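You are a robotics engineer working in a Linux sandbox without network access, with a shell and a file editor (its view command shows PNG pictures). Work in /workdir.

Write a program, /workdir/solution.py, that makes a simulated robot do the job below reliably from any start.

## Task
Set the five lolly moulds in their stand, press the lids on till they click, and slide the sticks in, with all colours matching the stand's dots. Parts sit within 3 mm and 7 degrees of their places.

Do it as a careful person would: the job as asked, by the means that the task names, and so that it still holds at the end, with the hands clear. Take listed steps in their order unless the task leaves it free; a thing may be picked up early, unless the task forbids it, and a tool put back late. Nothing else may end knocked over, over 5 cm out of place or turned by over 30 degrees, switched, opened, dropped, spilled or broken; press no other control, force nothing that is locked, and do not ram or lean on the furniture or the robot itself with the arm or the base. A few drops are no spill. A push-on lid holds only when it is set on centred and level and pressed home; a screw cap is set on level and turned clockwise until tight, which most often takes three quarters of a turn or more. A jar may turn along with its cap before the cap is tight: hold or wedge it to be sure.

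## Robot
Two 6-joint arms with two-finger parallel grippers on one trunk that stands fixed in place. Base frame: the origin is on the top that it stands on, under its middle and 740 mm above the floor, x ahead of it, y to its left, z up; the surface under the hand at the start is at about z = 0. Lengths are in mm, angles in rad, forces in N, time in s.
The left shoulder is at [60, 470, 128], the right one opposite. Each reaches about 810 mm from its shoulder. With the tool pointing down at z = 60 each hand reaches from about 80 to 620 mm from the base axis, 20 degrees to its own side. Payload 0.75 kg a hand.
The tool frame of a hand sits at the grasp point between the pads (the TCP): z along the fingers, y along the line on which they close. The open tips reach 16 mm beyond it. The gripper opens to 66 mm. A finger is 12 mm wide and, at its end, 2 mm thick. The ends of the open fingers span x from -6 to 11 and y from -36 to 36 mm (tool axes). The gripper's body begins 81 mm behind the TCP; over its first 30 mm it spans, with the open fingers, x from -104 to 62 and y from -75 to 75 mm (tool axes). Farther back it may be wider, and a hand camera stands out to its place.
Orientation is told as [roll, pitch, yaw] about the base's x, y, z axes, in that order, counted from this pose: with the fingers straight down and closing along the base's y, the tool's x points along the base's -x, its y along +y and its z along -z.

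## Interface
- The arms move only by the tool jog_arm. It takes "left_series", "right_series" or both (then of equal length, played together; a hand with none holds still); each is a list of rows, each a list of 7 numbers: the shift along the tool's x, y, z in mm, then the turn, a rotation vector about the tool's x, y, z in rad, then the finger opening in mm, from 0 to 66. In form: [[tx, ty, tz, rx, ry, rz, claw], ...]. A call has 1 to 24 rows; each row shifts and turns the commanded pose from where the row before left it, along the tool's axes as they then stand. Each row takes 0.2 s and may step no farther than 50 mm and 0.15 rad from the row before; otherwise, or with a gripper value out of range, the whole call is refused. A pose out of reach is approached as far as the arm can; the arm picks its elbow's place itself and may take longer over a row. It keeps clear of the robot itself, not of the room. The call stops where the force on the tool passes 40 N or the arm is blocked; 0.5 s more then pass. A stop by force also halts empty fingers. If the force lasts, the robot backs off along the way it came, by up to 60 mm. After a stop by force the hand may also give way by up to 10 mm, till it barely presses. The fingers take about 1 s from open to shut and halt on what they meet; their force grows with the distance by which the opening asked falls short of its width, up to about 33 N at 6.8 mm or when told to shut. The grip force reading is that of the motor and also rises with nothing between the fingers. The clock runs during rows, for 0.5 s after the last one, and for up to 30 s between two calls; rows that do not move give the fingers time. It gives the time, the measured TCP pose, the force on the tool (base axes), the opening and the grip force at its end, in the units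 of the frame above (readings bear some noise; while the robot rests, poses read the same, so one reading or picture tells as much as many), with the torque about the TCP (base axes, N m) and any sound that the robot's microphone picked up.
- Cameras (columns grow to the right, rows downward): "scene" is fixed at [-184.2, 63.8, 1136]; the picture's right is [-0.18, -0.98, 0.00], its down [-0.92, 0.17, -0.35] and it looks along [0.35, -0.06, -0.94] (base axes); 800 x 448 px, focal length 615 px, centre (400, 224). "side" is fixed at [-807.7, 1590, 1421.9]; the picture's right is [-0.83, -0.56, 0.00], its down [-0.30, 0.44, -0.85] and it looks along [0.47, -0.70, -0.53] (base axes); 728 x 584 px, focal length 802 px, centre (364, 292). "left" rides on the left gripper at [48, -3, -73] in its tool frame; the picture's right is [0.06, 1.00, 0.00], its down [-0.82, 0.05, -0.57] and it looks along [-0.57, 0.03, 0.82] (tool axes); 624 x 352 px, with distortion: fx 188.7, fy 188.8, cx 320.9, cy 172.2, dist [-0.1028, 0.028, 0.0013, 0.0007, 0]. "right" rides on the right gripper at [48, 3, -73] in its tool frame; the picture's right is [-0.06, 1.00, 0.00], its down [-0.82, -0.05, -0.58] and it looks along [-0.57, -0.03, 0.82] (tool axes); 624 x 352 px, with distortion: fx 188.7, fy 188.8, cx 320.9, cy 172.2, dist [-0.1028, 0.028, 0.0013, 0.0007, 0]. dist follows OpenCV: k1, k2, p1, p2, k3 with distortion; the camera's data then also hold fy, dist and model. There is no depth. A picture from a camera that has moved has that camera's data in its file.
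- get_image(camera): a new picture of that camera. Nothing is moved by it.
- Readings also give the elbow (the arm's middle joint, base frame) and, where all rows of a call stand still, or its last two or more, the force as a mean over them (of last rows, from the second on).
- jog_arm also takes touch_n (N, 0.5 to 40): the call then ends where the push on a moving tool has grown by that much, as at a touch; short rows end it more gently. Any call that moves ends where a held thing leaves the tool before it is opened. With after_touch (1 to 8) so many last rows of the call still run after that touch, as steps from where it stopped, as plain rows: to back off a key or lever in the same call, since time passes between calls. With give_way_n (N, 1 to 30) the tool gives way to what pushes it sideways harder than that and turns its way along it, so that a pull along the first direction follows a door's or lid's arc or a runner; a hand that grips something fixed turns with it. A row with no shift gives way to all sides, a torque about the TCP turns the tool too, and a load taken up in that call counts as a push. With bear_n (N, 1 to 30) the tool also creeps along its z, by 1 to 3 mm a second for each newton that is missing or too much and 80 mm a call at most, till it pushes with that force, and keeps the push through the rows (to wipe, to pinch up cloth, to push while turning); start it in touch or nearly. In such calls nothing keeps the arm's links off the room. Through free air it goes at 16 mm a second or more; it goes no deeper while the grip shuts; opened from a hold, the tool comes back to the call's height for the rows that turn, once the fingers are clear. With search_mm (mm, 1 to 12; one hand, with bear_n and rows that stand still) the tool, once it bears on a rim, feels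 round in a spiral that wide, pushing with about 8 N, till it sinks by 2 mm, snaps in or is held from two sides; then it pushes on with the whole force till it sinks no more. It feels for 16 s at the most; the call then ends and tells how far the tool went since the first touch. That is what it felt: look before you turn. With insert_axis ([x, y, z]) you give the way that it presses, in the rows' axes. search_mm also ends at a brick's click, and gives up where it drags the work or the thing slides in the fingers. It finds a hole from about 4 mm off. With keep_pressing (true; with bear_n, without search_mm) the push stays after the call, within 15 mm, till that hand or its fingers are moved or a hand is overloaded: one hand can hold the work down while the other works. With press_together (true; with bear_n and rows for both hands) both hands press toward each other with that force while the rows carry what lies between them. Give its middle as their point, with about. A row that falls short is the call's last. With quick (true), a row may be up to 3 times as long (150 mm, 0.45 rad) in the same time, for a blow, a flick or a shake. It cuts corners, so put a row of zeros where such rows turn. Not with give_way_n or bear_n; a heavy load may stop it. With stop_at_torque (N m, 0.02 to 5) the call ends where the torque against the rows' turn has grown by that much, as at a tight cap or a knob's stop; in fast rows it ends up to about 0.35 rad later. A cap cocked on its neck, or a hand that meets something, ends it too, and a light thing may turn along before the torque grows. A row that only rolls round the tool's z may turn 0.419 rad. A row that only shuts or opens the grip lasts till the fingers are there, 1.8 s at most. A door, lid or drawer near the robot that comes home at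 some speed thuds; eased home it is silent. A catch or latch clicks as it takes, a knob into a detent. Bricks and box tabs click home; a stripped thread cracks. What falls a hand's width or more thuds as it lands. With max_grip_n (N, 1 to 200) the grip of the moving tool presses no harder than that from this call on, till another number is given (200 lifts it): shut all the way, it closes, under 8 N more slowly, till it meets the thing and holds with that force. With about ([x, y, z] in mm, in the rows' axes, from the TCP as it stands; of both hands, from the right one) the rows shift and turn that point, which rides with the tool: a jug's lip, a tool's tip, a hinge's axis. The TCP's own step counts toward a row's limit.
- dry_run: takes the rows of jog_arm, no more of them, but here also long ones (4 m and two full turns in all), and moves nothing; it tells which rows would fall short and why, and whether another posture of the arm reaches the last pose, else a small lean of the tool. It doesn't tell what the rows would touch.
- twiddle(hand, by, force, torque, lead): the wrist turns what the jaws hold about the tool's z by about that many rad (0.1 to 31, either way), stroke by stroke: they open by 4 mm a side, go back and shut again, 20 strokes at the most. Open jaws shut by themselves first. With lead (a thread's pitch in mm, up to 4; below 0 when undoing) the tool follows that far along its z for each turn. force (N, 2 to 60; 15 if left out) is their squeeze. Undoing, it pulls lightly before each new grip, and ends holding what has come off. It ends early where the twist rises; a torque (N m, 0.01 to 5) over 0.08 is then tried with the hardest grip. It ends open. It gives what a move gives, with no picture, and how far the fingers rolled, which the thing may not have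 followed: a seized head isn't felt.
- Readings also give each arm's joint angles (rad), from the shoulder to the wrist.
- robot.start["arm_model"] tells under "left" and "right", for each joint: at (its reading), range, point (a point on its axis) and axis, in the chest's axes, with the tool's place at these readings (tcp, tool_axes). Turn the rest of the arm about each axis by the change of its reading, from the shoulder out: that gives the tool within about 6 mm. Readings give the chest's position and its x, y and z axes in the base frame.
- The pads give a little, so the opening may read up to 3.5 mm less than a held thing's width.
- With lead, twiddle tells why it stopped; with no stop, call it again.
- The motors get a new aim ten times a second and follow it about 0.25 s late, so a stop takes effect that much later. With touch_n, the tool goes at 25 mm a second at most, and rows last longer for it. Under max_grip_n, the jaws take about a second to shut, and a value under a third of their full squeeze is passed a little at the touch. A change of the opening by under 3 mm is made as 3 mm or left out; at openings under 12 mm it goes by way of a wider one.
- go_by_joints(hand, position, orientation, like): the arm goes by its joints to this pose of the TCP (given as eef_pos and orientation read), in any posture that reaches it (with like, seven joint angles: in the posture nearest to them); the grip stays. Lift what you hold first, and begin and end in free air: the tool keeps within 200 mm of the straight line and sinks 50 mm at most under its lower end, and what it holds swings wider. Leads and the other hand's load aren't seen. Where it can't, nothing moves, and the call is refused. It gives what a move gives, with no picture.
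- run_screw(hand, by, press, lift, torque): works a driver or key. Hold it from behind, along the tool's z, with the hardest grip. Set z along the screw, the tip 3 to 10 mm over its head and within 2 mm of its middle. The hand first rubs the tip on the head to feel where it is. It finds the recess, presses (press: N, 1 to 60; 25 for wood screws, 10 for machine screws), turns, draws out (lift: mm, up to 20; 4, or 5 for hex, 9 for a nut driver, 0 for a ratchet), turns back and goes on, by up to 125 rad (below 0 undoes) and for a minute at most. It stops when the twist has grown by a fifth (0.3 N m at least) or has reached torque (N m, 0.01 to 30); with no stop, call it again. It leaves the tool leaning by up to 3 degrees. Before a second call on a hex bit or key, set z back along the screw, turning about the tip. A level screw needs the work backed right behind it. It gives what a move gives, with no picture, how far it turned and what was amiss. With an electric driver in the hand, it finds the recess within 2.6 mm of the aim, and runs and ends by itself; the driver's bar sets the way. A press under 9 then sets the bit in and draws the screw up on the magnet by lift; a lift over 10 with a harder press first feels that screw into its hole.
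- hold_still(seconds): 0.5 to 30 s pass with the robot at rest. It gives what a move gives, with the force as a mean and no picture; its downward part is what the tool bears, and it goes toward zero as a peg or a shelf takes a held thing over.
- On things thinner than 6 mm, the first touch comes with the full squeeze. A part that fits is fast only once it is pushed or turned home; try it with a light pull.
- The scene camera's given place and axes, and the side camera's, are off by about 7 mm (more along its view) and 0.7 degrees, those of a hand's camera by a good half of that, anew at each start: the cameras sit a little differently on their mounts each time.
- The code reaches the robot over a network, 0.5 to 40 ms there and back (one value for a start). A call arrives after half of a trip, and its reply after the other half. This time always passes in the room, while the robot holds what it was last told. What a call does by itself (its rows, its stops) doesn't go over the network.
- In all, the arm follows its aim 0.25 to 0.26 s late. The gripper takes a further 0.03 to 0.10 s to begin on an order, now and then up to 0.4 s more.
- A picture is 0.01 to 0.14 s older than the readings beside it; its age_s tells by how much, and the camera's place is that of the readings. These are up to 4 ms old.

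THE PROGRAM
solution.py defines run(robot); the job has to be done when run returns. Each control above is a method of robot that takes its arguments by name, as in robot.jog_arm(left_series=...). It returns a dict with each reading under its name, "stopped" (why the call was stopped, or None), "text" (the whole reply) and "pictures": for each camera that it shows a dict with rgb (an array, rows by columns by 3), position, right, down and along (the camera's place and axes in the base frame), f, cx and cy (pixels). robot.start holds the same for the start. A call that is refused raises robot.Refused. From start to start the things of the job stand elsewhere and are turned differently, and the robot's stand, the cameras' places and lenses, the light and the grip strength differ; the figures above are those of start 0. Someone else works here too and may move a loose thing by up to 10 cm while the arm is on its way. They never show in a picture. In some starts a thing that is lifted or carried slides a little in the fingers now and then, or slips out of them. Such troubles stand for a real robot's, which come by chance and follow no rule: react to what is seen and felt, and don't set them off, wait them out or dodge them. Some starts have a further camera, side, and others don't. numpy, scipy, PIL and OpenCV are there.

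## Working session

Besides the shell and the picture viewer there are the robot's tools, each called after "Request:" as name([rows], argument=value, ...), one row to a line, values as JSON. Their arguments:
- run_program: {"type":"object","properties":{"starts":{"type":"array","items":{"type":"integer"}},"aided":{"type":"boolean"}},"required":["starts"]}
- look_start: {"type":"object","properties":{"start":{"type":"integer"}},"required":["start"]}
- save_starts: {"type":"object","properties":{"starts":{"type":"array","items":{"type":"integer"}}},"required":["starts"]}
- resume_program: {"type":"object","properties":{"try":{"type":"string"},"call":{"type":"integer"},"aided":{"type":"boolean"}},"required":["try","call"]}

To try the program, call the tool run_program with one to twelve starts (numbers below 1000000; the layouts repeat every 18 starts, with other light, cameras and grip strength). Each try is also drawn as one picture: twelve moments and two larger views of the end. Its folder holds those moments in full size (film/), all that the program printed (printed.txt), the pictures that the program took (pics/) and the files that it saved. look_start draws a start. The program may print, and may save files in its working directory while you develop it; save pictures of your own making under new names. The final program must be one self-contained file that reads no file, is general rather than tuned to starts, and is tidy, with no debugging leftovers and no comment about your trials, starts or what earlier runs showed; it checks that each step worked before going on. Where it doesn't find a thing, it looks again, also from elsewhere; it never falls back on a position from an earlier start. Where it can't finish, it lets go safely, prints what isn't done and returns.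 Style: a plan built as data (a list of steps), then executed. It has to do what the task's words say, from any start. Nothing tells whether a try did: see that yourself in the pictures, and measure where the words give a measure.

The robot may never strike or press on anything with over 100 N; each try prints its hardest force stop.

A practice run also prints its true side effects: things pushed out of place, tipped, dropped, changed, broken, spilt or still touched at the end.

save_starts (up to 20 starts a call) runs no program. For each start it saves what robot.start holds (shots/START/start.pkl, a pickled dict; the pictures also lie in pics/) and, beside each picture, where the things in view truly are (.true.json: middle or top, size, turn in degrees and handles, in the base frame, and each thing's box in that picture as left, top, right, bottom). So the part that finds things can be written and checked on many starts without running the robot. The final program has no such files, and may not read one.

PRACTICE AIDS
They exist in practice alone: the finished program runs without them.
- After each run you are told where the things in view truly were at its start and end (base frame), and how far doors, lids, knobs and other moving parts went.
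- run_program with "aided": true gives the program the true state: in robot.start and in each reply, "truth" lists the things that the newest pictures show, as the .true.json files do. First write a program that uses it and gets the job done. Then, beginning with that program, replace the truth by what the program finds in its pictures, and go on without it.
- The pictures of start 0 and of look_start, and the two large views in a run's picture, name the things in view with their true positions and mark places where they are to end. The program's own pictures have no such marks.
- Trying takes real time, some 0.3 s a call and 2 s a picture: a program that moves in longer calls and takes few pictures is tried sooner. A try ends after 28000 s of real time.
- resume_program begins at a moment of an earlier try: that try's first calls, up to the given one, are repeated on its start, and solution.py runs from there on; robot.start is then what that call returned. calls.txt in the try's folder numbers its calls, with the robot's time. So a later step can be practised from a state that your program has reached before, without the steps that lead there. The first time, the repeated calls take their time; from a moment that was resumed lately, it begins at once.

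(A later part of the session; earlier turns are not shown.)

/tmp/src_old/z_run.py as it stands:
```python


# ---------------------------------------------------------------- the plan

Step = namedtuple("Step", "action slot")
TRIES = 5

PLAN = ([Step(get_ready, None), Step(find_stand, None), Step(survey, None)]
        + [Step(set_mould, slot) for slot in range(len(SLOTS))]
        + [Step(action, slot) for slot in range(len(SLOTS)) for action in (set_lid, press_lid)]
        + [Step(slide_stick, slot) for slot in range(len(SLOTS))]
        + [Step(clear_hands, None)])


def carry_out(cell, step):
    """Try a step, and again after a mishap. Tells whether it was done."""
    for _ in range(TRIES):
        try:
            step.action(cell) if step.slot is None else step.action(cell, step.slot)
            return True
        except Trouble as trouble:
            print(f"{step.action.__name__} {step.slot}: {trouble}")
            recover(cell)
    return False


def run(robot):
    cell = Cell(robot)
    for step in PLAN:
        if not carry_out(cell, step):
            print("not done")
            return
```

```bash
cd /workdir && cat src/i_handling.py
```

```text
# ---------------------------------------------------------------- seeking a lost part

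def middle(kind, T):
    return apply(T, (0, 0, -MOULD_LENGTH / 2) if kind is MOULD else kind.boxes[0].mean(0))


def nearer_arm(cell, place):
    return cell.left if place[1] > -90 else cell.right


def sightings(cell, part, views, area):
    """Fits of the part in these views, in any of its rests, on the table or on a top."""
    levels = [(0.0, area), (HOLDER_TOP, cell.holder), (STAND_TOP, cell.stand)]
    tops = {name: apply(other.pose, other.kind.boxes[0][1])[2] for (name, _), other in cell.placed.items() if name != "stick"}
    levels += [(level, cell.stand) for level in tops.values()]
    found = []
    for level, support in levels:
        if level:
            corners = apply(support.pose, box_points(support.kind.boxes[0], 300))[:, :2]
            support = np.clip([corners.min(0), corners.max(0)], *area)
        for rest in RESTS:
            if rest.kind is part.kind and np.diff(support, axis=0).min() > 10 and not (level and rest is STICK_STANDING):
                raised_rest = rest._replace(pose=shift(z=level) @ rest.pose, height=rest.height + level) if level else rest
                found += find(raised_rest, part.colour, views, cell.screens(), support + np.array([[-30], [30]]), 2)
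    return possible(part.kind, found, cell.things())


def look_closely(cell, part, place):
    """The part's pose, if it is plainly seen about this place from near by."""
    arm = nearer_arm(cell, place)
    cell.park(cell.other(arm))
    turn = -bearing(arm, place)
    views = [cell.view_of(arm, place + (0, aside, 0), 190, turn + twist) for aside, twist in ((-70, 0), (70, 0), (0, 1.2))]
    views = [view for view in views if view]
    fits = [fit(part.kind.shape, guess.pose, views, leeway(4, 5, 0.1, 0.15), 10, part.colour, cell.screens(),
                frame=pose(middle(part.kind, guess.pose)))
            for guess in sightings(cell, part, views, np.array([place[:2] - 25, place[:2] + 25]))[:6]] if views else []
    for result in possible(part.kind, fits, cell.things()):
        strengths = [view.sample(view.strength, view.project([middle(part.kind, result.pose)])) for view in views]
        if result.match > 0.71 and (part.colour or np.median(strengths) < 0.2):
            return result.pose
    return None


def search(cell, part):
    """Look for a lost part where it last was, with the one hand and the other, then round about, then all over the table."""
    last, views, tried = middle(part.kind, part.pose)[:2], [], []
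    beside, near = [last + (0, 50), last - (0, 50)], nearer_arm(cell, last)
    ring = [last + 130 * np.array([np.cos(a), np.sin(a)]) for a in np.arange(6) * np.pi / 3]
    for reach, tour in ((200, [(near, beside)]), (250, [(cell.other(near), beside)]),
                        (300, [(arm, [place for place in ring if nearer_arm(cell, place) is arm]) for arm in cell.arms]),
                        (1000, [(arm, SURVEY[arm.side]) for arm in cell.arms])):
        for arm, places in tour:
            cell.park(cell.other(arm))
            views += cell.views_over(arm, places)
        for guess in sightings(cell, part, views, np.clip([last - reach, last + reach], *TABLE))[:5]:
            place = middle(part.kind, guess.pose)
            if all(norm(place - other) > 25 for other in tried):
                tried.append(place)
                T = look_closely(cell, part, place)
                if T is not None:
                    part.pose, part.lost = T, False
                    return
    raise Trouble(f"the {part} was not found")


# ---------------------------------------------------------------- picking up and handing over

Grip = namedtuple("Grip", "pose opening cost")      # the part's pose in the tool's frame; how wide to open for it
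HOVER = 75.0
PAD = 3.5                                           # the pads' middle along the tool's x
PADS = shift(PAD, 0, 8)
FIRM, GENTLE = 18.0, 10.0                           # the squeeze for fitting a part and for passing it on
FROM_TOP, FROM_BELOW, FROM_SIDE = np.diag([1.0, -1.0, -1.0]), np.eye(3), np.array([[0, 0, 1], [1, 0, 0], [0, 1, 0]])
MEETINGS = [pose((260, 50, 165), leaning(*np.radians([120, 45, 30]))),       # where the right hand takes over
            pose((260, 0, 150), leaning(*np.radians([90, 90, 90])))]
SHARED_SPOTS = grid((110, -120), (440, 120), 30).reshape(-1, 3)              # both hands reach these


def grips(axes, quarter, depth, along, openings, most_tilt=0.0, most_lean=0.0, cost=0.0):
    """Grips with the part's origin at this depth and this far along the tool's x, the first opening the best.

    The hand may also be tilted about the line on which it closes, and leant along that line.
    """
    tilts, leans = np.unique(np.linspace(-most_tilt, most_tilt, 7)), np.unique(np.linspace(-most_lean, most_lean, 5))
    found = [Grip(shift(PAD, 0, depth + 6 * abs(tilt) + 0.4 * opening * abs(lean)) @ turned(rx(lean) @ ry(tilt))
                  @ pose((along, 0, 0), axes @ rz(turn * np.pi / 2)), opening, cost + 20 * abs(tilt) + 30 * abs(lean) + 2.5 * rank)
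             for turn, tilt, lean, (rank, opening) in product((quarter, quarter + 2), tilts, leans, enumerate(openings))]
    about = PADS @ HALF_TURN @ inv(PADS)
    return found + [grip._replace(pose=about @ grip.pose) for grip in found if axes is FROM_SIDE]


GRIPS = {"mould": [*grips(FROM_TOP, 0, 1, 0, (48, 38)), *grips(FROM_TOP, 1, 1, 0, (OPEN,), cost=1.5),
                   *grips(FROM_SIDE, 0, 8, 50, (OPEN, 55, 47), 0.3, 0.2, 1.5), *grips(FROM_SIDE, 1, 5, 50, (48, 32), 0.3, 0.2)],
         "lid": [*grips(FROM_TOP, 0, 19, 0, (54, 44), 0.45, 0.2), *grips(FROM_TOP, 1, 19, 0, (OPEN, 61), 0.45, 0.16, 1.5),
                 *grips(FROM_BELOW, 0, 2, 0, (54, 44), 0.45), *grips(FROM_BELOW, 1, 2, 0, (OPEN, 61), 0.45, cost=1.5),
                 *grips(FROM_SIDE, 0, 8, -LID_HEIGHT / 2, (OPEN, 61), 0.3)],
         "stick": [*grips(FROM_TOP, 0, -4, 0, (24, 19)), *grips(FROM_TOP, 1, -4, 0, (38,), cost=8),
                   *[grip for along in (36, 22, 8) for grip in grips(FROM_SIDE, 0, 12.5, along, (40, 28), 0.6, 0.14)],
                   *[grip for along in (36, 12) for grip in grips(FROM_SIDE, 1, 8, along, (30, 20), 0.6, 0.3)]]}


def across(grip):
    """Which of the part's axes the fingers close along."""
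    return np.abs(grip[1, :3]).argmax()


def squared(grip):
    """The pose in the tool's frame that a part takes as the pads square it up and centre it."""
    axis = grip[:3, across(grip)]
    grip = PADS @ turned(Rotation.from_rotvec(np.cross(axis * np.sign(axis[1]), (0, 1, 0))).as_matrix()) @ inv(PADS) @ grip
    return shift(y=-grip[1, 3]) @ grip


def serves(arm, part, grip):
    """Whether the right hand can fit a part that it holds like this, or the left hand leaves its top free for passing it on."""
    up, below_top = grip[:3, 2], -(inv(grip) @ PADS)[2, 3]
    if arm.side == "right":
        return up[2] < -0.7
    return max(up[0], up[2]) > 0.7 and up[2] > -0.35 and (part.kind is LID or below_top > 27)


def rank_grips(cell, part, resting, margin=0.1):
    """The grips from above on a part that rests like this, as (merit, arm, grip), the roomiest and plainest first."""
    ranked, things = [], cell.things(part)
    for grip, arm in product(GRIPS[part.kind.name], cell.arms):
        T = resting @ inv(grip.pose)
        if T[2, 2] < -0.75 and all(arm.solve(at, margin) is not None for at in (T, T @ shift(z=-HOVER), shift(z=HOVER) @ T)):
            q, points = arm.solve(T), hand_points(grip.opening)
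            room = min(gap(apply(T @ shift(z=-back), points), things) for back in (0, HOVER / 2, HOVER))
            cost = grip.cost + 0.3 * abs(q[5] - q[0]) + 9 * (not serves(arm, part, grip.pose)) + 6 * cell.misses[part, id(grip)]
            ranked += [(min(room, 12) - cost, arm, grip)] if room > 1.5 else []
    return sorted(ranked, key=lambda entry: -entry[0])


def choose_grip(cell, part):
    """The arm, the grip and the way there; None if there is no such."""
    for _, arm, grip in rank_grips(cell, part, part.pose)[:150]:
        cell.park(cell.other(arm))
        T, arm.opening = part.pose @ inv(grip.pose), grip.opening
        inward = pose(10 * unit((shoulder(arm.side) - T[:3, 3]) * [1, 1, 0]))
        descent = [inverse(arm.side, inward @ T @ shift(z=z)) for z in (-75, -60, -45, -30, -15, 0, 8)]
        way = cell.way_to(arm, T @ shift(z=-HOVER))
        if way is not None and arm.can_follow(way, descent):
            return arm, grip, way
    return None


def locate(cell, part, view, within):
    """Refine a resting part's pose."""
    result = fit(part.kind.shape, part.pose, [view], leeway(within / 2, 2, within / 100, 0.01), within, part.colour,
                 cell.screens(part), frame=pose(middle(part.kind, part.pose)))
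    if result.match < 0.58 or result.count < 30:
        part.lost = True
        raise Trouble(f"the {part} is not where it was")
    part.pose = result.pose


def measure_hold(arm, view):
    """Measure how the held part sits in the fingers, where it may have slid, swung or rolled. Tells whether it was seen."""
    part, expected, fits = *arm.load, []
    for roll, swing_by, slide in [(0, *both) for both in product((0, -0.3, 0.3, -0.6, 0.6), (0, 10))] + [(-0.17, 0, 0), (0.17, 0, 0)]:
        guess = view.tool @ PADS @ pose((0, 0, slide), rx(roll) @ ry(swing_by)) @ inv(PADS) @ expected
        fits.append(fit(part.kind.shape, guess, [view], [4, 1.5, 4, 0.015 + abs(roll) / 4, 0.12, 0.015], 12, part.colour,
                        frame=view.tool @ PADS))
        if fits[0].match > 0.78:
            break
    best = max(fits, key=lambda result: result.match - np.dot(apart(view.tool @ expected, result.pose), (0.006, 0.2)))
    if best.match > 0.58:
        arm.load = Load(part, inv(view.tool) @ best.pose)
    return best.match > 0.58


def look_at_hold(cell, arm):
    """A view in which the held part has been measured; if it does not show, against another background."""
    start = arm.tool
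    for aside in ((0, 0, 0), (0, -50, 10), (-50, 0, 10)):
        if any(aside):
            cell.travel(arm, pose(aside) @ start)
        view = arm.look()
        if measure_hold(arm, view):
            return view
    raise Trouble(f"the {arm.load.thing} is not seen in the fingers")


def is_flipped(lid, T, view):
    """Whether a lid is the other way up than this pose says: its slit lies nearer to its underside than to its top."""
    as_told, flipped = (view.sample(view.tint(lid.colour), view.project(apply(way, SLIT))).mean() for way in (T, T @ LID_FLIP))
    return as_told > flipped + 0.05


def held_part(cell):
    return next((arm.load.thing for arm in cell.arms if arm.load), None)


def close_on(arm, part, grip, squeeze):
    """Shut the fingers on a part that lies between them."""
    size = np.diff(part.kind.boxes[0], axis=0)[0, across(grip.pose)]
    arm.grip(0, max_grip_n=squeeze)
    if not max(size - 11, 6) < arm.width < size + 3:
        arm.grip(grip.opening)
        raise Trouble(f"the {part} was not between the fingers")
    arm.load = Load(part, squared(inv(arm.tool) @ part.pose))


def let_go(arm, by=8.0, back=45.0):
    """Open the fingers a little and draw the hand back."""
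    part = arm.load.thing
    part.pose, arm.load = arm.tool @ arm.load.grip, None
    arm.grip(arm.width + by)
    arm.move(arm.tool @ shift(z=-back), pace=20, rest=1)


def pick(cell, part, arm, grip, way):
    tool_at = lambda back: part.pose @ inv(grip.pose) @ shift(z=-back)
    cell.misses[part, id(grip)] += 1
    arm.follow(way, rest=1)
    for within, back in ((20, 36), (10, 1)):
        locate(cell, part, arm.look(), within)
        arm.move(tool_at(back), pace=18, rest=1)
    arm.settle(tool_at(0), 1.5)
    close_on(arm, part, grip, FIRM if arm is cell.right and serves(arm, part, grip.pose) else GENTLE)
    arm.move(shift(z=HOVER) @ tool_at(0), pace=20, rest=1)
    cell.misses[part, id(grip)] -= 1


def plan_drag(cell, part):
    """The arm, its pose with the shut fingertips on a lying part's top, and a shift that takes the part into the open."""
    things, hand = cell.things(part), hand_points(0)
    own = [apply(part.pose, box_points(corners)) for corners in part.kind.boxes]
    top, own = np.r_[own[0].mean(0)[:2], own[0][:, 2].max()], np.concatenate(own)
    headings = np.arange(12) * np.pi / 6
    pulls = [pull for pull in (60 * rz(a)[:, 0] for a in headings)
             if min(gap(own + share * pull, things) for share in (0.2, 0.5, 1)) > min(gap(own, things), 10) - 1]
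    pulls.sort(key=lambda pull: norm(top + pull - (240, 0, 0)) / 4 - min(gap(own + pull, things), 50))
    for pull, lean, toward, yaw, arm in product(pulls if top[2] < 60 else (), (0.02, 0.25, 0.5, 0.7), headings, headings[::2], cell.arms):
        T = pose(top, leaning(yaw, lean, toward)) @ shift(-2.5, 0, -16)
        stops = [T @ shift(z=-HOVER), T, pose(pull / 2) @ T, pose(pull) @ T, pose(pull) @ T @ shift(z=-HOVER)]
        if all(arm.solve(at, 0.1) is not None and gap(apply(at, hand), things) > 4 for at in stops):
            return arm, T, pull
    raise Trouble(f"there is no way to grip the {part}")


def drag_clear(cell, part):
    """Draw a part out from where there is no room to grip it."""
    arm, T, pull = plan_drag(cell, part)
    cell.park(cell.other(arm))
    arm.opening, planned = 30.0, part.pose
    cell.travel(arm, T @ shift(z=-HOVER))
    locate(cell, part, arm.look(), 15)
    T = pose(middle(part.kind, part.pose) - middle(part.kind, planned)) @ T
    arm.grip(0)
    arm.move(T @ shift(z=-15), pace=15, rest=1)
    arm.settle(T @ shift(z=-14), 2.0, tries=3)
    part.pose, part.lost = pose(pull / 2) @ part.pose, True
    for stop in (shift(z=-5) @ T, pose(pull - (0, 0, 5)) @ T, pose(pull) @ T @ shift(z=-HOVER)):
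        arm.move(stop, pace=10, rest=1, free=False)
    arm.grip(30)


def free_spots(cell, arm):
    """Where the held part can be set down, as the tool's pose and the part's at rest; the roomiest and most level first."""
    part, grip = arm.load
    widest, own = hand_points(OPEN), np.concatenate([box_points(corners) for corners in part.kind.boxes])
    rooms = [(gap(spot + box_points(box((-25, 25), (-25, 25), (5, 5))), cell.things(part)), spot) for spot in SHARED_SPOTS]
    choices = []
    for rest, twin, tilt in product(RESTS + [LID_UPSIDE_DOWN], (np.eye(4), HALF_TURN), np.arange(-0.6, 0.61, 0.2)):
        resting = rest.pose @ twin
        T = resting @ inv(grip) @ PADS @ turned(ry(tilt)) @ inv(PADS)
        T = shift(z=apply(resting, own)[:, 2].min() - apply(T @ grip, own)[:, 2].min()) @ T
        if rest.kind is part.kind and rest is not STICK_STANDING and apply(T, widest)[:, 2].min() > 1 and T[2, 2] < -0.3:
            choices += [(100 * abs(tilt) + 10 * T[2, 2] + 3 * abs(yaw) + norm(spot - (240, 0, 0)) / 30 - min(room, 50) / 4
                         + cell.chance.uniform(0, 2), pose(spot, rz(yaw)) @ [T, resting])
                        for yaw in np.radians([0, 45, -45, 90, -90, 180]) for room, spot in rooms if room > 10]
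    points = hand_points(min(arm.width + 12, OPEN), arm.load)
    for room, (_, (T, resting)) in product((20, 6), sorted(choices, key=lambda choice: choice[0])[:1500]):
        if all(arm.solve(at, 0.1) is not None for at in (T, T @ shift(z=-HOVER), shift(z=HOVER) @ T)) \
                and gap(apply(T, points), cell.things(part)) > room:
            yield T, resting


def choose_spot(cell, arm):
    """A free spot from which the held part can be taken up in a grip that serves; failing that, any."""
    part, spots = arm.load.thing, list(islice(free_spots(cell, arm), 40))
    if not spots:
        raise Trouble(f"there is no free spot for the {part}")
    return next((spot for spot in spots for _, taker, grip in rank_grips(cell, part, spot[1], 0.2)[:1]
                 if serves(taker, part, grip.pose)), spots[0])


def put_down(cell, arm):
    cell.park(cell.other(arm))
    measure_hold(arm, arm.look())
    there, resting = choose_spot(cell, arm)
    cell.travel(arm, shift(z=HOVER) @ there)
    arm.move(shift(z=22) @ there, pace=18, rest=1)
    part, grip = arm.load
    measure_hold(arm, arm.look())
    arm.move(shift(z=-1) @ there @ grip @ inv(arm.load.grip), pace=8, rest=1, free=False)
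    let_go(arm, 12, HOVER)
    part.pose = resting


def plan_meeting(cell):
    """How the right hand is to grip what the left one holds, and the left hand's pose for that."""
    giver, held = cell.left, cell.left.load
    choices = [(grip, meeting @ grip.pose @ inv(held.grip)) for meeting in MEETINGS for grip in GRIPS[held.thing.kind.name]
               if grip.pose[2, 2] < -0.999 and across(grip.pose) != across(held.grip)]
    for grip, T in sorted(choices, key=lambda choice: choice[1][2, 2] + choice[1][1, 2] + 0.01 * choice[0].cost):
        if giver.solve(T @ shift(z=-70), 0.1) is not None and cell.way_to(giver, T) is not None:
            return grip, T
    raise Trouble(f"the {held.thing} cannot be passed on")


def hand_over(cell):
    """Pass what the left hand holds to the right hand, which takes it by its top."""
    giver, taker, part = cell.left, cell.right, cell.left.load.thing
    cell.park(taker)
    grip, T = plan_meeting(cell)
    cell.travel(giver, T)
    measure_hold(giver, giver.look())
    part.pose = giver.tool @ giver.load.grip
    tool_at = lambda back: found @ inv(grip.pose) @ shift(z=-back)
    found, taker.opening = part.pose, grip.opening
    cell.travel(taker, tool_at(85))
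    taker.move(tool_at(42), pace=20, rest=1)
    view, fits = taker.look(), []
    for aside in ((0, 0), (14, 0), (-14, 0), (0, 14), (0, -14)):
        guess = found @ shift(*aside)
        screens = [Thing(FINGER, guess @ inv(found) @ finger.pose) for finger in fingers(giver)]
        fits.append(fit(part.kind.shape, guess, [view], leeway(5, 5, 0.03, 0.04), 16, part.colour, screens))
        if fits[0].match > 0.72:
            break
    found, match, _ = max(fits, key=lambda result: result.match)
    if match < 0.6:
        raise Trouble(f"the {part} is not seen in the other hand")
    taker.move(tool_at(26), pace=15)
    taker.move(tool_at(0), pace=15, rest=1)
    taker.settle(tool_at(0), 1.5)
    part.pose = found
    close_on(taker, part, grip, FIRM)
    let_go(giver, 20, 70)
    cell.park(giver)


def fetch(cell, part):
    """Get a part into the right hand, held by its top."""
    for _ in range(8):
        if part.lost:
            search(cell, part)
        arm = next((arm for arm in cell.arms if arm.load), None)
        if arm is None:
            if choice := choose_grip(cell, part):
                pick(cell, part, *choice)
            else:
                drag_clear(cell, part)
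        elif not serves(arm, *arm.load):
            put_down(cell, arm)
        elif arm is cell.left:
            hand_over(cell)
        else:
            return
    raise Trouble(f"the {part} could not be brought into the right hand")
```

```bash
cd /workdir && cat src/j_fitting.py src/z_run.py
```

```text
# ---------------------------------------------------------------- fitting the parts

# How a part sits: on what, how far its origin is above that one's, how far it sinks after it enters, and its lowest point.
Seat = namedtuple("Seat", "under height depth lowest")
SEATS = {"mould": Seat(None, STAND_TOP + COLLAR, MOULD_LENGTH - COLLAR, -MOULD_LENGTH),
         "lid": Seat("mould", -4.5, 4.5, 0.0),
         "stick": Seat("lid", LID_FLOOR + HANDLE, STICK_LENGTH - HANDLE, -STICK_LENGTH)}
PRESS_GRIP = pose((PAD, 0, 16 + LID_FLOOR), FROM_TOP)       # a lid, when the fingertips stand in its tray
SEAT_VIEWS = [(-0.8, 0.45, -0.8), (-0.8, 0.45, 0.8), (0.8, 0.4, 0.0)]     # turn, lean and its heading, from the arm's bearing


def seat_pose(cell, name, slot):
    seat = SEATS[name]
    base = cell.placed[seat.under, slot].pose if seat.under else cell.stand.pose @ shift(y=SLOTS[slot])
    return base @ shift(z=seat.height)


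def move_stand(cell, T):
    for part in cell.placed.values():
        part.pose = T @ inv(cell.stand.pose) @ part.pose
    cell.stand.pose = T


def locate_stand(cell, view):
    """Refine the stand's pose, and with it that of all it holds. Tells whether it was seen."""
    result = fit(STAND_FACE, cell.stand.pose, [view], leeway(3, 2, 0.02), 6, behind=cell.screens(cell.stand),
                 frame=cell.stand.pose @ shift(z=STAND_TOP))
    if result.match > 0.6:
        move_stand(cell, result.pose)
    return result.match > 0.6


def seek_stand(cell):
    """Find the stand again by its dots."""
    for aside in (0, 110, -110):
        for view in cell.views_over(cell.right, apply(cell.stand.pose, (0, aside, 0))[:2], 260, STAND_TOP):
            place, pairs = match_dots(find_spots(view), cell.hues)
            if pairs:
                move_stand(cell, place)
                if locate_stand(cell, view):
                    return


def locate_seated(cell, part, slot, view, within=2.0):
    """Refine the pose of a part that should be in its seat. Tells whether it is seen there."""
    seat = seat_pose(cell, part.kind.name, slot)
    result = fit(part.kind.shape, seat, [view], leeway(1.5, 1, 0.03, 0.01), 4, part.colour, cell.screens(part))
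    off = to_vector(inv(seat) @ result.pose)
    plain = result.match > (0.8 if part.kind is STICK else 0.6) and result.count > 40
    seen = plain and norm(off[:3] * [1, 1, 0.6]) < within and norm(off[3:]) < 0.07
    if seen:
        part.pose, part.lost = seat @ pose((*off[:2], 0), rz(off[5])), False
    return seen


def is_seated(cell, part, slot, here=False):
    """Whether the part is seen in its seat, from where the hand is or else from elsewhere."""
    target = seat_pose(cell, part.kind.name, slot)[:3, 3]
    for way in [None] * here + SEAT_VIEWS:
        view = cell.view_of(cell.right, target, 150, *way) if way else cell.right.look()
        if view:
            locate_stand(cell, view)
            if locate_seated(cell, part, slot, view, 4.0 if part.kind is STICK else 2.4):
                return True
    return False


def has_room(cell, seated):
    """Whether the right hand can bring what it holds down to this pose of the tool, and open there."""
    arm = cell.right
    return (all(arm.solve(shift(z=lift) @ seated, 0.1) is not None for lift in (0, 40))
            and gap(apply(seated, hand_points(arm.width + 8)), cell.around(arm)) > -4.5)


def plan_insertion(cell, name, slot):
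    """Which way round to set the held part, and the hand's pose from which to see both it and its seat."""
    arm, depth, choices = cell.right, SEATS[name].depth, []
    for half, (lift, aside) in product((np.eye(4), HALF_TURN), ((38, 45), (24, 45), (24, 20))):
        seated = seat_pose(cell, name, slot) @ half @ inv(arm.load.grip)
        watch = shift(z=depth + lift) @ seated @ shift(x=-aside)
        joints = [arm.solve(T, 0.1) for T in (shift(z=depth + 24) @ seated, watch)]
        if all(q is not None for q in joints) and has_room(cell, seated):
            room = gap(apply(watch, hand_points(arm.width, arm.load)), cell.around(arm))
            choices.append((min(room, 12) / 2 + (lift + aside) / 20 - abs(joints[0][5]), half, watch))
    if not choices:
        put_down(cell, arm)
        raise Trouble(f"the {name} was not held so that it reaches its seat")
    return max(choices, key=lambda choice: choice[0])[1:]


def insert(cell, part, slot):
    """Lower the part that the right hand holds into its seat. Tells whether it went in; if not, it is lifted off again."""
    arm, name = cell.right, part.kind.name
    seat = SEATS[name]
    half, watch = plan_insertion(cell, name, slot)
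    tool_at = lambda height: seat_pose(cell, name, slot) @ half @ shift(z=height) @ inv(arm.load.grip)
    height_now = lambda: (inv(seat_pose(cell, name, slot)) @ arm.tool @ arm.load.grip)[2, 3]
    cell.travel(arm, watch)
    view = look_at_hold(cell, arm)
    if part.kind is LID and is_flipped(part, view.tool @ arm.load.grip, view):
        arm.load = Load(part, arm.load.grip @ LID_FLIP)
        raise Trouble(f"the {part} is upside down")
    if not any([locate_stand(cell, view), seat.under and locate_seated(cell, cell.placed[seat.under, slot], slot, view)]):
        seek_stand(cell)
        return False
    if not has_room(cell, tool_at(0)):
        return False
    arm.move(tool_at(seat.depth + 22), pace=20)
    arm.move(tool_at(seat.depth + 5), pace=10, rest=1)
    arm.settle(tool_at(seat.depth + 4), 0.9, apply(arm.load.grip, (0, 0, seat.lowest)), tries=4)
    stages = [(seat.depth - 8, 5, 5.2), (seat.depth - 22, 7, 7), (-3, 10, 8)]       # height, pace, by how much it may trail
    for height, pace, trail in stages if seat.depth > 22 else stages[:1]:
        arm.move(tool_at(height), pace, rest=1, free=False)
        if height_now() > height + trail and "snap" not in arm.heard:
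            arm.move(tool_at(seat.depth + 22), pace=10, free=False)
            return False
    return True


def place(cell, part, slot):
    """Bring a part into its seat. One that was lost right over it may have dropped in by itself."""
    over_seat = norm((part.pose - seat_pose(cell, part.kind.name, slot))[:2, 3]) < 30
    if not (over_seat and held_part(cell) is not part and is_seated(cell, part, slot)):
        fetch(cell, part)
        if not any(insert(cell, part, slot) for _ in range(3)):
            raise Trouble(f"the {part} does not go into its seat")
        let_go(cell.right)
        if not is_seated(cell, part, slot, here=part.kind is not STICK):    # from above, a stick is lost against its lid
            part.lost = True
            raise Trouble(f"the {part} is not in its seat")
    cell.placed[part.kind.name, slot] = part


def set_mould(cell, slot):
    """Take the mould that is hardest to get at first, while the stand is still low."""
    def urgency(mould):
        ranked = [] if held_part(cell) or mould.lost else rank_grips(cell, mould, mould.pose)
        return mould is held_part(cell), mould.lost, -ranked[0][0] if ranked else -np.inf

    place(cell, max(cell.loose(MOULD), key=urgency), slot)


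def set_lid(cell, slot):
    place(cell, *cell.loose(LID, cell.colours[slot]), slot)


def press_lid(cell, slot):
    """Press on the lid's tray with the fingertips, ever harder, till it has clicked and is home. One that does not click is set on anew."""
    if ("lid", slot) not in cell.placed:
        set_lid(cell, slot)
    arm, lid = cell.right, cell.placed["lid", slot]
    twins = [lid.pose @ half @ inv(PRESS_GRIP) for half in (np.eye(4), HALF_TURN)]
    T = min(twins, key=lambda twin: np.inf if (q := arm.solve(twin, 0.1)) is None else abs(q[5] - arm.joints[5]))
    arm.opening = 13.0
    for most in (31, 36):
        cell.travel(arm, T @ shift(z=-30))
        arm.move(T @ shift(z=-11), pace=10, rest=1)
        arm.settle(T @ shift(z=-10), 1.8, tries=3)
        with suppress(Trouble):     # a stop by force only ends the pressing
            for depth in (6, 11, 15, 18, 21, 24, 27, 30):
                arm.move(T @ shift(z=depth), pace=8, rest=2, free=False)
                if arm.reply["right_wrist_force"][2] > (18 if "snap" in arm.heard else most):
                    break
        arm.move(T @ shift(z=-40), pace=15, free=False)
        if "snap" in arm.heard:
            arm.heard = ""
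            return
    del cell.placed["lid", slot]
    fetch(cell, lid)
    raise Trouble(f"the {lid} did not click")


def slide_stick(cell, slot):
    place(cell, *cell.loose(STICK, cell.colours[slot]), slot)


def clear_hands(cell):
    for arm in cell.arms:
        cell.park(arm)


def recover(cell):
    """Note what has left the fingers, and draw the hands back into free air."""
    reply = cell.robot.hold_still(seconds=1.5)
    for arm in cell.arms:
        arm.note(reply)
        if arm.load and arm.width < 5:
            arm.lose_load()
        if not arm.load and not arm.opening:
            arm.grip(max(arm.width + 8, 30))
    if cell.left.load and cell.right.load:
        let_go(cell.left, 20, 70)
    arms = sorted(cell.arms, key=lambda arm: arm.load is not None)
    for arm in arms:
        for _ in range(4):
            points = apply(arm.tool, hand_points(arm.width, arm.load))
            if min(gap(points, cell.around(arm)), points[:, 2].min() - 20) < ROOMY:
                with suppress(Trouble):
                    arm.move(shift(z=25) @ arm.tool if arm.load else arm.tool @ shift(z=-25), pace=13, free=False)
    for arm in arms + arms[:1]:
        with suppress(Trouble):
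            cell.park(arm)
    for arm in arms:
        if arm.tool[2, 3] > 190:
            arm.go_by_joints(arm.solve(HOME[arm.side]))


def set_aside(cell):
    """Put down whatever is held."""
    for arm in cell.arms:
        if arm.load:
            put_down(cell, arm)


# ---------------------------------------------------------------- the plan

Step = namedtuple("Step", "title action arguments")
TRIES = 8


def per_slot(*entries):
    return [Step(title.format(slot + 1), action, (slot,)) for slot in range(len(SLOTS)) for title, action in entries]


PLAN = [Step("raise the hands", get_ready, ()),
        Step("find the stand and its colours", find_stand, ()),
        Step("find the parts", survey, ()),
        *per_slot(("set mould {} in the stand", set_mould)),
        *per_slot(("set lid {} on its mould", set_lid), ("press lid {} till it clicks", press_lid)),
        *per_slot(("slide stick {} in", slide_stick)),
        Step("draw the hands clear", clear_hands, ())]


def attempt(cell, title, action, arguments=()):
    """Tells whether the action went through."""
    try:
        action(cell, *arguments)
        return True
    except (Trouble, cell.robot.Refused) as trouble:
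        print(f"{title}: {trouble}")
        return False


def carry_out(cell, step):
    """Try a step, and again after a mishap, now and then with a new grip. Tells whether it was done."""
    for count in range(1, TRIES + 1):
        if attempt(cell, *step):
            return True
        attempt(cell, "draw back", recover)
        if count % 4 == 0 and not attempt(cell, "put the part down", set_aside):
            attempt(cell, "draw back", recover)
    return False


def run(robot):
    cell = Cell(robot)
    for done, step in enumerate(PLAN):
        if not carry_out(cell, step):
            attempt(cell, "draw the hands clear", clear_hands)
            print("Not done:", "; ".join(step.title for step in PLAN[done:]))
            return
    print("All five lolly moulds stand in their places with lids clicked on and sticks in.")
```

```bash
cd /workdir && cat src/c_shapes.py src/d_vision.py
```

```text
# ---------------------------------------------------------------- shapes
# A part's x runs along its width, its y along its thickness and its z up, as it stands in the stand.

Ring = namedtuple("Ring", "half_x half_y radius z")
Edges = namedtuple("Edges", "points tangents outward outer")


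def ring_points(ring, counts):
    """Points round a rounded rectangle, counter-clockwise, with their outward normals."""
    n_x, n_y, n_corner = counts
    core = np.array([ring.half_x, ring.half_y]) - ring.radius
    bend = (np.arange(n_corner) + 0.5) / n_corner * np.pi / 2
    along_x, along_y = (np.arange(n_x) + 0.5) / n_x, (np.arange(n_y) + 0.5) / n_y
    angle = np.r_[np.zeros(n_y), bend, np.full(n_x, np.pi / 2), bend + np.pi / 2]
    x = np.r_[np.ones(n_y + n_corner), 1 - 2 * along_x, -np.ones(n_corner)]
    y = np.r_[2 * along_y - 1, np.ones(n_x + 2 * n_corner)]
    normals = np.c_[np.cos(angle), np.sin(angle), 0 * angle]
    half = np.c_[x * core[0], y * core[1], 0 * x] + ring.radius * normals
    return np.r_[half, -half] + [0, 0, ring.z], np.r_[normals, -normals]


def ring_counts(ring, step):
    return (int(round(2 * (ring.half_x - ring.radius) / step)), int(round(2 * (ring.half_y - ring.radius) / step)),
            max(2, int(round(1.6 * ring.radius / step))))


def round_about(normals):
    return np.c_[-normals[:, 1], normals[:, 0], 0 * normals[:, 0]]


class Loft:
    """The convex solid between two rings."""

    def __init__(self, low, high, step=2.0):
        self.low, self.high, self.step = Ring(*low), Ring(*high), step
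        counts = ring_counts(self.high, step)
        self.bottom, self.normals = ring_points(self.low, counts)
        self.top, _ = ring_points(self.high, counts)
        self.tangents = round_about(self.normals)
        self.sides = unit(np.cross(self.tangents, self.top - self.bottom))
        self.bounds = np.array([f(np.r_[self.bottom, self.top], axis=0) for f in (np.min, np.max)])

    def depth(self, points):
        """How deep points lie inside; below 0 outside."""
        low, high = np.array(self.low), np.array(self.high)
        share = np.clip((points[..., 2:] - low[3]) / (high[3] - low[3]), 0, 1)
        ring = low[:3] + share * (high - low)[:3]
        over = np.abs(points[..., :2]) - ring[..., :2] + ring[..., 2:]
        across = ring[..., 2] - norm(np.maximum(over, 0)) - np.minimum(over.max(-1), 0)
        return np.minimum(across, np.minimum(points[..., 2] - low[3], high[3] - points[..., 2]))

    def edges(self, eye):
        facing = np.einsum("ij,ij->i", unit(eye - self.top), self.sides)
        found = []
        for points, up in ((self.bottom, -1), (self.top, 1)):
            cap = up * (eye[2] - points[0, 2]) > 0
            seen = (facing > 0) | cap
            outward = self.sides + [0, 0, up]
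            found.append(Edges(points[seen], self.tangents[seen], outward[seen], ((facing > 0) != cap)[seen]))
        count = max(2, int((self.high.z - self.low.z) / self.step))
        share = ((np.arange(count) + 0.5) / count)[:, None]
        for i in np.nonzero((facing > 0) != (np.roll(facing, -1) > 0))[0]:
            j = (i + 1) % len(facing)
            mix = facing[i] / (facing[i] - facing[j])
            a, b, side = (v[i] + mix * (v[j] - v[i]) for v in (self.bottom, self.top, self.sides))
            found.append(Edges(a + share * (b - a), np.tile(unit(b - a), (count, 1)), np.tile(side, (count, 1)),
                               np.ones(count, bool)))
        return found


class Pebble(Loft):
    """A block with all its edges rounded, so that only its outline shows."""

    def __init__(self, half_x, half_y, radius, low, high):
        super().__init__((half_x, half_y, radius, low), (half_x, half_y, radius, high))
        self.radius = radius
        self.core = Loft(*[(half_x - radius, half_y - radius, 0.2, z) for z in (low + radius, high - radius)], step=1.5)

    def edges(self, eye):
        points, tangents, outward, outer = map(np.concatenate, zip(*self.core.edges(eye)))
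        aside = unit(np.cross(tangents, points - eye))
        aside *= np.sign(np.sum(aside * outward, 1))[:, None]
        return [Edges(*(column[outer] for column in (points + self.radius * aside, tangents, aside, outer)))]


class Mark:
    """A ring on a face that looks up: a dot, or the brim of a hollow. `within` is a brim that it is seen through."""

    def __init__(self, ring, at=(0, 0), step=2.0, within=None):
        self.ring, self.within = Ring(*ring), within and Loft(within[:3] + (within[3] - 1,), within[:3] + (within[3] + 1,))
        points, self.normals = ring_points(self.ring, ring_counts(self.ring, step))
        self.points = points + [*at, 0]

    def edges(self, eye):
        seen = np.full(len(self.points), eye[2] > self.ring.z + 1)
        if self.within and seen.any():
            share = (self.within.low.z + 1 - self.ring.z) / (eye[2] - self.ring.z)
            seen = self.within.depth(self.points + share * (eye - self.points)) > 0.5
        return [Edges(self.points[seen], round_about(self.normals[seen]), self.normals[seen], np.zeros(seen.sum(), bool))]


class Shape:
    def __init__(self, solids, marks=()):
        self.solids, self.marks = list(solids), list(marks)

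    def hides(self, points, eye, skip=None, margin=-0.2):
        """Which points lie behind this shape as seen from the eye."""
        hidden, sight = np.zeros(len(points), bool), eye - points + 1e-9
        for solid in self.solids:
            if solid is not skip:
                ends = (solid.bounds[:, None] + np.array([-margin, margin])[:, None, None] - points) / sight
                first, last = np.maximum(ends.min(0).max(1), 0), np.minimum(ends.max(0).min(1), 1)
                near = first < last
                if near.any():
                    share = first[near, None] + np.linspace(0.04, 0.96, 9) * (last - first)[near, None]
                    hidden[near] |= solid.depth(points[near, None] + share[..., None] * sight[near, None]).max(1) > -margin
        return hidden

    def edges(self, eye):
        found = []
        for piece in self.solids + self.marks:
            mine = Edges(*map(np.concatenate, zip(*piece.edges(eye))))
            seen = ~self.hides(mine.points, eye, skip=piece) if piece in self.solids else slice(None)
            found.append([column[seen] for column in mine])
        return Edges(*map(np.concatenate, zip(*found)))


def box(xs, ys, zs):
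    return np.array([xs, ys, zs], float).T


def box_points(corners, step=10.0):
    """Points on a box's faces."""
    lines = [np.linspace(a, b, int(np.ceil((b - a) / step)) + 1) for a, b in corners.T]
    grid = np.stack(np.meshgrid(*lines, indexing="ij"), -1).reshape(-1, 3)
    return grid[((grid == corners[0]) | (grid == corners[1])).any(1)]


Kind = namedtuple("Kind", "name shape boxes")

MOULD_LENGTH, COLLAR = 85.0, 15.0      # a mould's origin is the middle of its mouth
MOULD = Kind("mould", Shape([Loft((23, 14, 5, -COLLAR), (23, 14, 5, 0)),
                             Loft((17, 8.8, 4, -MOULD_LENGTH), (21, 11.5, 4, -COLLAR))], [Mark((19.7, 10.6, 3, 0))]),
             [box((-23, 23), (-14, 14), (-COLLAR, 0)), box((-20, 20), (-11, 11), (-MOULD_LENGTH, -COLLAR))])

LID_HEIGHT, LID_FLOOR = 17.0, 10.0     # a lid's origin is the middle of its underside
LID = Kind("lid", Shape([Loft((26, 17, 5.5, 0), (26, 17, 5.5, LID_HEIGHT))], [Mark((23.9, 15, 3.8, LID_HEIGHT))]),
           [box((-26, 26), (-17, 17), (0, LID_HEIGHT))])
LID_FLIP = pose((0, 0, LID_HEIGHT), rx(np.pi))
SLIT = box_points(box((-5, 5), (-1, 1), (6, 6)), 0.5)

STICK_LENGTH, HANDLE = 103.0, 44.0     # a stick's origin is the middle of its top
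STICK = Kind("stick", Shape([Pebble(10.05, 5.05, 2, -HANDLE, 0), Loft((5.1, 1.2, 0.2, 5 - STICK_LENGTH), (5.1, 1.2, 0.2, -HANDLE)),
                             Loft((3.1, 1.2, 0.2, -STICK_LENGTH), (5.1, 1.2, 0.2, 5 - STICK_LENGTH), 1.2)]),
             [box((-10.5, 10.5), (-5.5, 5.5), (-HANDLE, 0)), box((-5.5, 5.5), (-1.5, 1.5), (-STICK_LENGTH, -HANDLE))])

STICK_TOP, HOLDER_TOP, STICK_PITCH = 109.0, 64.0, 34.0
HOLDER = Kind("stick holder", Shape([Loft((22, 83, 1, 0), (22, 83, 1, HOLDER_TOP), 5)]),
              [box((-22, 22), (-83, 83), (0, HOLDER_TOP))])

CARD = Kind("card", Shape([Loft((148.5, 210, 1, -1.5), (148.5, 210, 1, 0), 16)]),     # its z points out of its face
            [box((-149, 149), (-211, 211), (-60, 0)), box((-80, 70), (-211, 211), (-130, -60))])

PEDESTAL = Kind("arm's base", Shape([Loft((74, 74, 60, 0), (74, 74, 60, 75), 30), Loft((45, 45, 30, 75), (45, 45, 30, 170), 30)]), [])
LINK = Kind("upper arm", Shape([Loft((45, 38, 25, 0), (45, 38, 25, 300), 30)]), [])


@dataclass(eq=False)
class Thing:
    kind: Kind
    pose: np.ndarray
    colour: str = None
    lost: bool = False      # then the pose is where it was last known to be

    def __str__(self):
        return f"{self.colour or ''} {self.kind.name}".strip()


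# ---------------------------------------------------------------- pictures

HUES = {"red": 0.0, "orange": 25.0, "yellow": 47.0, "green": 122.0, "blue": 220.0}
HUE_LIMITS = (-40.0, 11.0, 36.0, 75.0, 170.0, 260.0)
FINGER_OUTLINE = np.array([(-1, 0, 16), (9.5, 0, 16), (17.6, 18, -25), (23, 30, -33), (25, 140, -33), (-70, 140, -60),
                           (-70, 4, -60), (-21, 4.5, -48), (-14, 3, -25), (-1, 0, 16)])   # as the camera sees it, y from the pad


def name_hue(hue):
    index = np.searchsorted(HUE_LIMITS, (hue + 60) % 360 - 60) - 1
    return list(HUES)[index] if 0 <= index < len(HUES) else None


def white_balance(pictures):
    """Gains that make the commonest near-grey tone of these pictures grey."""
    pixels = np.concatenate([p[:130:4, ::4].reshape(-1, 3) for p in pictures]).astype(float)
    pixels = np.log(pixels[(pixels.min(1) > 45) & (pixels.max(1) < 250)])
    tints, cast = pixels - pixels.mean(1, keepdims=True), np.zeros(3)
    for reach in (0.25, 0.15, 0.08, 0.05):
        near = norm(tints - cast) < reach
        cast = np.median(tints[near], axis=0) if near.any() else cast
    return np.exp(-cast)


class View:
    """A hand camera's picture, with where the camera truly was."""

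    def __init__(self, picture, arm):
        self.raw, self.read, self.side, self.width = picture["rgb"], arm.read, arm.side, arm.width
        self.focal = np.array([picture["f"], picture.get("fy", picture["f"])])
        self.centre = np.array([picture["cx"], picture["cy"]]) - 0.5
        self.lens = np.array(picture.get("dist", np.zeros(5)), float)
        self.size = np.array(self.raw.shape[1::-1])
        self.body = [Thing(PEDESTAL, pose(shoulder(arm.side) * [1, 1, 0])),
                     Thing(LINK, pose(shoulder(arm.side), rz(MIRROR[arm.side] * arm.read[0]) @ ry(arm.read[1])) @ shift(x=15))]
        self.grey = cv2.GaussianBlur(self.raw.min(2).astype(np.float32), (0, 0), 0.6)
        self.update(arm)

    def update(self, arm):
        """Take over the arm's newest calibration."""
        self.tool = forward(self.side, self.read + arm.offsets)
        self.camera = self.tool @ arm.mount
        self.eye = self.camera[:3, 3]
        self.rgb = cv2.GaussianBlur(self.raw.astype(np.float32) * arm.white.astype(np.float32), (0, 0), 0.6)
        self.hue, _, self.value = cv2.split(cv2.cvtColor(self.rgb, cv2.COLOR_RGB2HSV))
        self.strength = (self.value - self.rgb.min(2)) / (self.value + 15)
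        self.tints, self.clear = {}, np.ones(self.raw.shape[:2], np.uint8)
        outline = np.linspace(FINGER_OUTLINE[:-1], FINGER_OUTLINE[1:], 8, axis=1).reshape(-1, 3) + [0, self.width / 2, 0]
        for s in (1, -1):
            pixels = self.lens_map(apply(inv(arm.mount), outline * [1, s, 1]))
            cv2.fillPoly(self.clear, [np.round(pixels).astype(np.int32)], 0)
        self.clear[-22:] = 0
        self.clear = cv2.erode(self.clear, np.ones((5, 5), np.uint8), borderValue=0)

    def lens_map(self, points):
        xy = points[..., :2] / np.maximum(points[..., 2:], 1e-3)
        xy = xy * np.minimum(1, 2.8 / np.maximum(norm(xy), 1e-9))[..., None]
        x, y = xy[..., 0], xy[..., 1]
        k1, k2, p1, p2, k3 = self.lens
        r2 = x * x + y * y
        gain = 1 + r2 * (k1 + r2 * (k2 + r2 * k3))
        bent = np.stack([x * gain + 2 * p1 * x * y + p2 * (r2 + 2 * x * x), y * gain + p1 * (r2 + 2 * y * y) + 2 * p2 * x * y], -1)
        return bent * self.focal + self.centre

    def project(self, points):
        return self.lens_map(apply(inv(self.camera), points))

    def rays(self, pixels):
        K = np.array([[self.focal[0], 0, self.centre[0]], [0, self.focal[1], self.centre[1]], [0, 0, 1]])
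        xy = cv2.undistortPointsIter(np.asarray(pixels, float).reshape(-1, 1, 2), K, self.lens, None, None, (3, 40, 1e-7))
        return unit(np.c_[xy[:, 0], np.ones(len(xy))]) @ self.camera[:3, :3].T

    def at_height(self, pixels, z):
        rays = self.rays(pixels)
        return self.eye + rays * ((z - self.eye[2]) / np.minimum(rays[:, 2], -0.05))[:, None]

    def sample(self, image, pixels, how=cv2.INTER_LINEAR):
        flat = np.asarray(pixels, np.float32).reshape(-1, 2)
        padded = np.resize(flat, (-(-len(flat) // 1024) or 1, 1024, 2))
        values = cv2.remap(image, padded, None, how)
        return values.reshape(-1, *image.shape[2:])[:len(flat)].reshape(np.shape(pixels)[:-1] + image.shape[2:])

    def shows(self, pixels):
        return self.sample(self.clear, pixels, cv2.INTER_NEAREST) > 0

    def tint(self, colour):
        """How much each pixel is of this colour, from 0 to 1. With no colour: how light and grey it is."""
        if colour not in self.tints:
            if colour is None:
                share = 3.5 * np.log(self.rgb.min(2) + 25) - 0.6 * np.log(261 - self.grey)
            else:
                index, hue = list(HUES).index(colour), (self.hue + 60) % 360 - 60
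                inside = np.minimum(hue - HUE_LIMITS[index], HUE_LIMITS[index + 1] - hue)
                palest = 0.38 if colour == "orange" else 0.12       # wood has the same hue
                share = np.clip(0.7 + inside / 8, 0, 1) * np.clip((self.strength - palest) / (0.72 - palest), 0, 1)
            self.tints[colour] = share.astype(np.float32)
        return self.tints[colour]

    def hidden(self, points, things):
        """Which points lie behind these things."""
        hidden = np.zeros(len(points), bool)
        for thing in things:
            to_own = inv(thing.pose)
            hidden[~hidden] = thing.kind.shape.hides(apply(to_own, points[~hidden]), apply(to_own, self.eye), margin=1.2)
        return hidden

    def sees(self, points, things):
        """Which points lie in the picture, and behind neither the fingers, the arm nor these things."""
        seen = self.shows(self.project(points))
        seen[seen] = ~self.hidden(points[seen], [*things, *self.body])
        return seen

    def normals(self, edges, T):
        """The edges' outward normals in the picture, and how many pixels of edge each stands for, up to one."""
        points = apply(T, edges.points)
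        along, out = (self.project(points + 0.1 * v @ T[:3, :3].T) - self.project(points) for v in (edges.tangents, edges.outward))
        normals = unit(along[:, ::-1] * [1, -1])
        return normals * np.where(np.sum(normals * out, 1) < 0, -1, 1)[:, None], np.minimum(norm(along) * 20, 1)

    def outline(self, shape, T, behind=()):
        """The shape's edges that show, with their pixels, normals and weights."""
        edges = shape.edges(apply(inv(T), self.eye))
        seen = self.sees(apply(T, edges.points), behind)
        edges = Edges(*(column[seen] for column in edges))
        return edges, self.project(apply(T, edges.points)), *self.normals(edges, T)

    def find_edges(self, pixels, normals, reach, colour_ends, tint):
        """How far along each normal the likeliest few edges lie, and how plain they are."""
        steps = np.arange(-np.ceil(reach) - 2, np.ceil(reach) + 2.1, 0.5)
        lines = pixels[:, None] + steps[None, :, None] * normals[:, None]
        profile = self.sample(self.rgb, lines, cv2.INTER_CUBIC)
        change = profile[:, 2:] - profile[:, :-2]
        grey = change.mean(2, keepdims=True)
        slope = norm(grey + 1.8 * (change - grey))
        contrast = slope / (profile[:, 1:-1].mean(2) + 40)
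        before, here, after = slope[:, 2:-4], slope[:, 3:-3], slope[:, 4:-2]
        plain = np.clip((contrast[:, 3:-3] - 0.015) / 0.07, 0, 1) * ((here >= before) & (here > after))
        plain *= self.shows(lines[:, 4:-4])
        if tint is not None:
            share = self.sample(tint, lines)
            drop = np.clip(2.5 * (share[:, :-8] - share[:, 8:]), 0.15, 1)
            plain *= np.where(colour_ends[:, None], drop, np.clip(2 * (share[:, :-8] + share[:, 8:]), 0.15, 1))
        score = plain * (1 + np.minimum(contrast[:, 3:-3], 0.5)) * np.exp(-0.5 * (steps[4:-4] / reach) ** 2)
        best = (np.arange(len(pixels))[:, None], np.argsort(-score, axis=1)[:, :4])
        curve = np.minimum(before[best] - 2 * here[best] + after[best], -1e-6)
        return steps[4:-4][best[1]] + np.clip(0.25 * (before[best] - after[best]) / curve, -0.3, 0.3), plain[best]


Fit = namedtuple("Fit", "pose match count")


def best_step(slopes, gaps, plains, weights, done, draws):
    """The step, in units of the leeway, that lays the outline on most of the edges found, and the share that it meets.

    It starts from no step and from `draws` random handfuls of edges, and narrows these down while it refines them.
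    """
    def solve(trust):
        normal = (slopes.T * trust.sum(2)[:, None]) @ slopes + np.eye(6)
        return np.linalg.solve(normal, ((trust * gaps).sum(2) @ slopes - done)[..., None])[..., 0]

    odds = weights[:, None] * plains
    drawn = np.random.default_rng(0).random((draws, *odds.shape)) < 5 * odds / (odds.sum() + 1e-9)
    steps = np.r_[np.zeros((1, 6)), solve(drawn)]
    for scale, keep in ((3.0, 40), (2.0, 16), (1.5, 8), (1.2, 4), (1.0, 1), (1.0, 1)):
        trust = odds / (1 + ((gaps - (steps @ slopes.T)[..., None]) / scale) ** 2) ** 2
        merits = trust.max(2).sum(1) / weights.sum() - 0.006 * norm(steps + done) ** 2
        trust = trust[np.argsort(-merits)[:keep]]
        steps = solve(trust * (trust == trust.max(2, keepdims=True)))
    met = np.minimum(2 * plains, 1) * (np.abs(gaps - (slopes @ steps[0])[:, None]) < 1.0)
    return steps[0], weights @ met.max(1) / weights.sum()


def fit(shape, guess, views, leeway, reach, colour=None, behind=(), frame=None):
    """Fit a shape's edges to pictures, seeking them at first within `reach` mm of the guess.

    `leeway` is how far the pose may be from `guess`, along and about the axes of `frame` (its own if not given).
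    The result tells the share of the edges that were found, and their number. White on white counts half.
    """
    frame = guess if frame is None else frame
    leeway = np.maximum(leeway, 1e-5)
    placed = lambda change: frame @ from_vector(change * leeway) @ inv(frame) @ guess
    change, alike = np.zeros(6), [thing for thing in behind if colour and thing.colour == colour]
    for within, draws in ((reach, 400), (0.7 * reach, 300), (2, 0), (1, 0)):
        T, found, washed_out = placed(change), [], 0.0
        for view in views:
            edges, pixels, normals, weights = view.outline(shape, T, behind)
            if len(pixels):
                span = np.clip(within * view.focal[0] / norm(apply(T, edges.points.mean(0)) - view.eye), 1.6, 24)
                moved = [view.project(apply(placed(change + step), edges.points)) for step in np.eye(6) * 0.01]
                slopes = np.stack([np.sum((there - pixels) * normals, 1) for there in moved], 1) * 100
                colour_ends = edges.outer & ~view.hidden(2 * apply(T, edges.points) - view.eye, alike)
                found.append((slopes, *view.find_edges(pixels, normals, span, colour_ends, colour and view.tint(colour)), weights))
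                blank = np.min([view.sample(view.grey, pixels + side * normals) for side in (-2, 0, 2)], axis=0) > 246
                washed_out += weights @ (blank & (found[-1][2].max(1) < 0.2)) if colour is None else 0
        if not found:
            return Fit(T, 0.0, 0)
        slopes, gaps, plains, weights = map(np.concatenate, zip(*found))
        step, match = best_step(slopes, gaps, plains, weights, change, draws)
        change = change + step
    return Fit(from_vector(to_vector(placed(change))), match + 0.5 * washed_out / weights.sum(), weights.sum())


def leeway(across, up=0.0, turn=0.0, lean=0.0):
    return np.array([across, across, up, lean, lean, turn])
```

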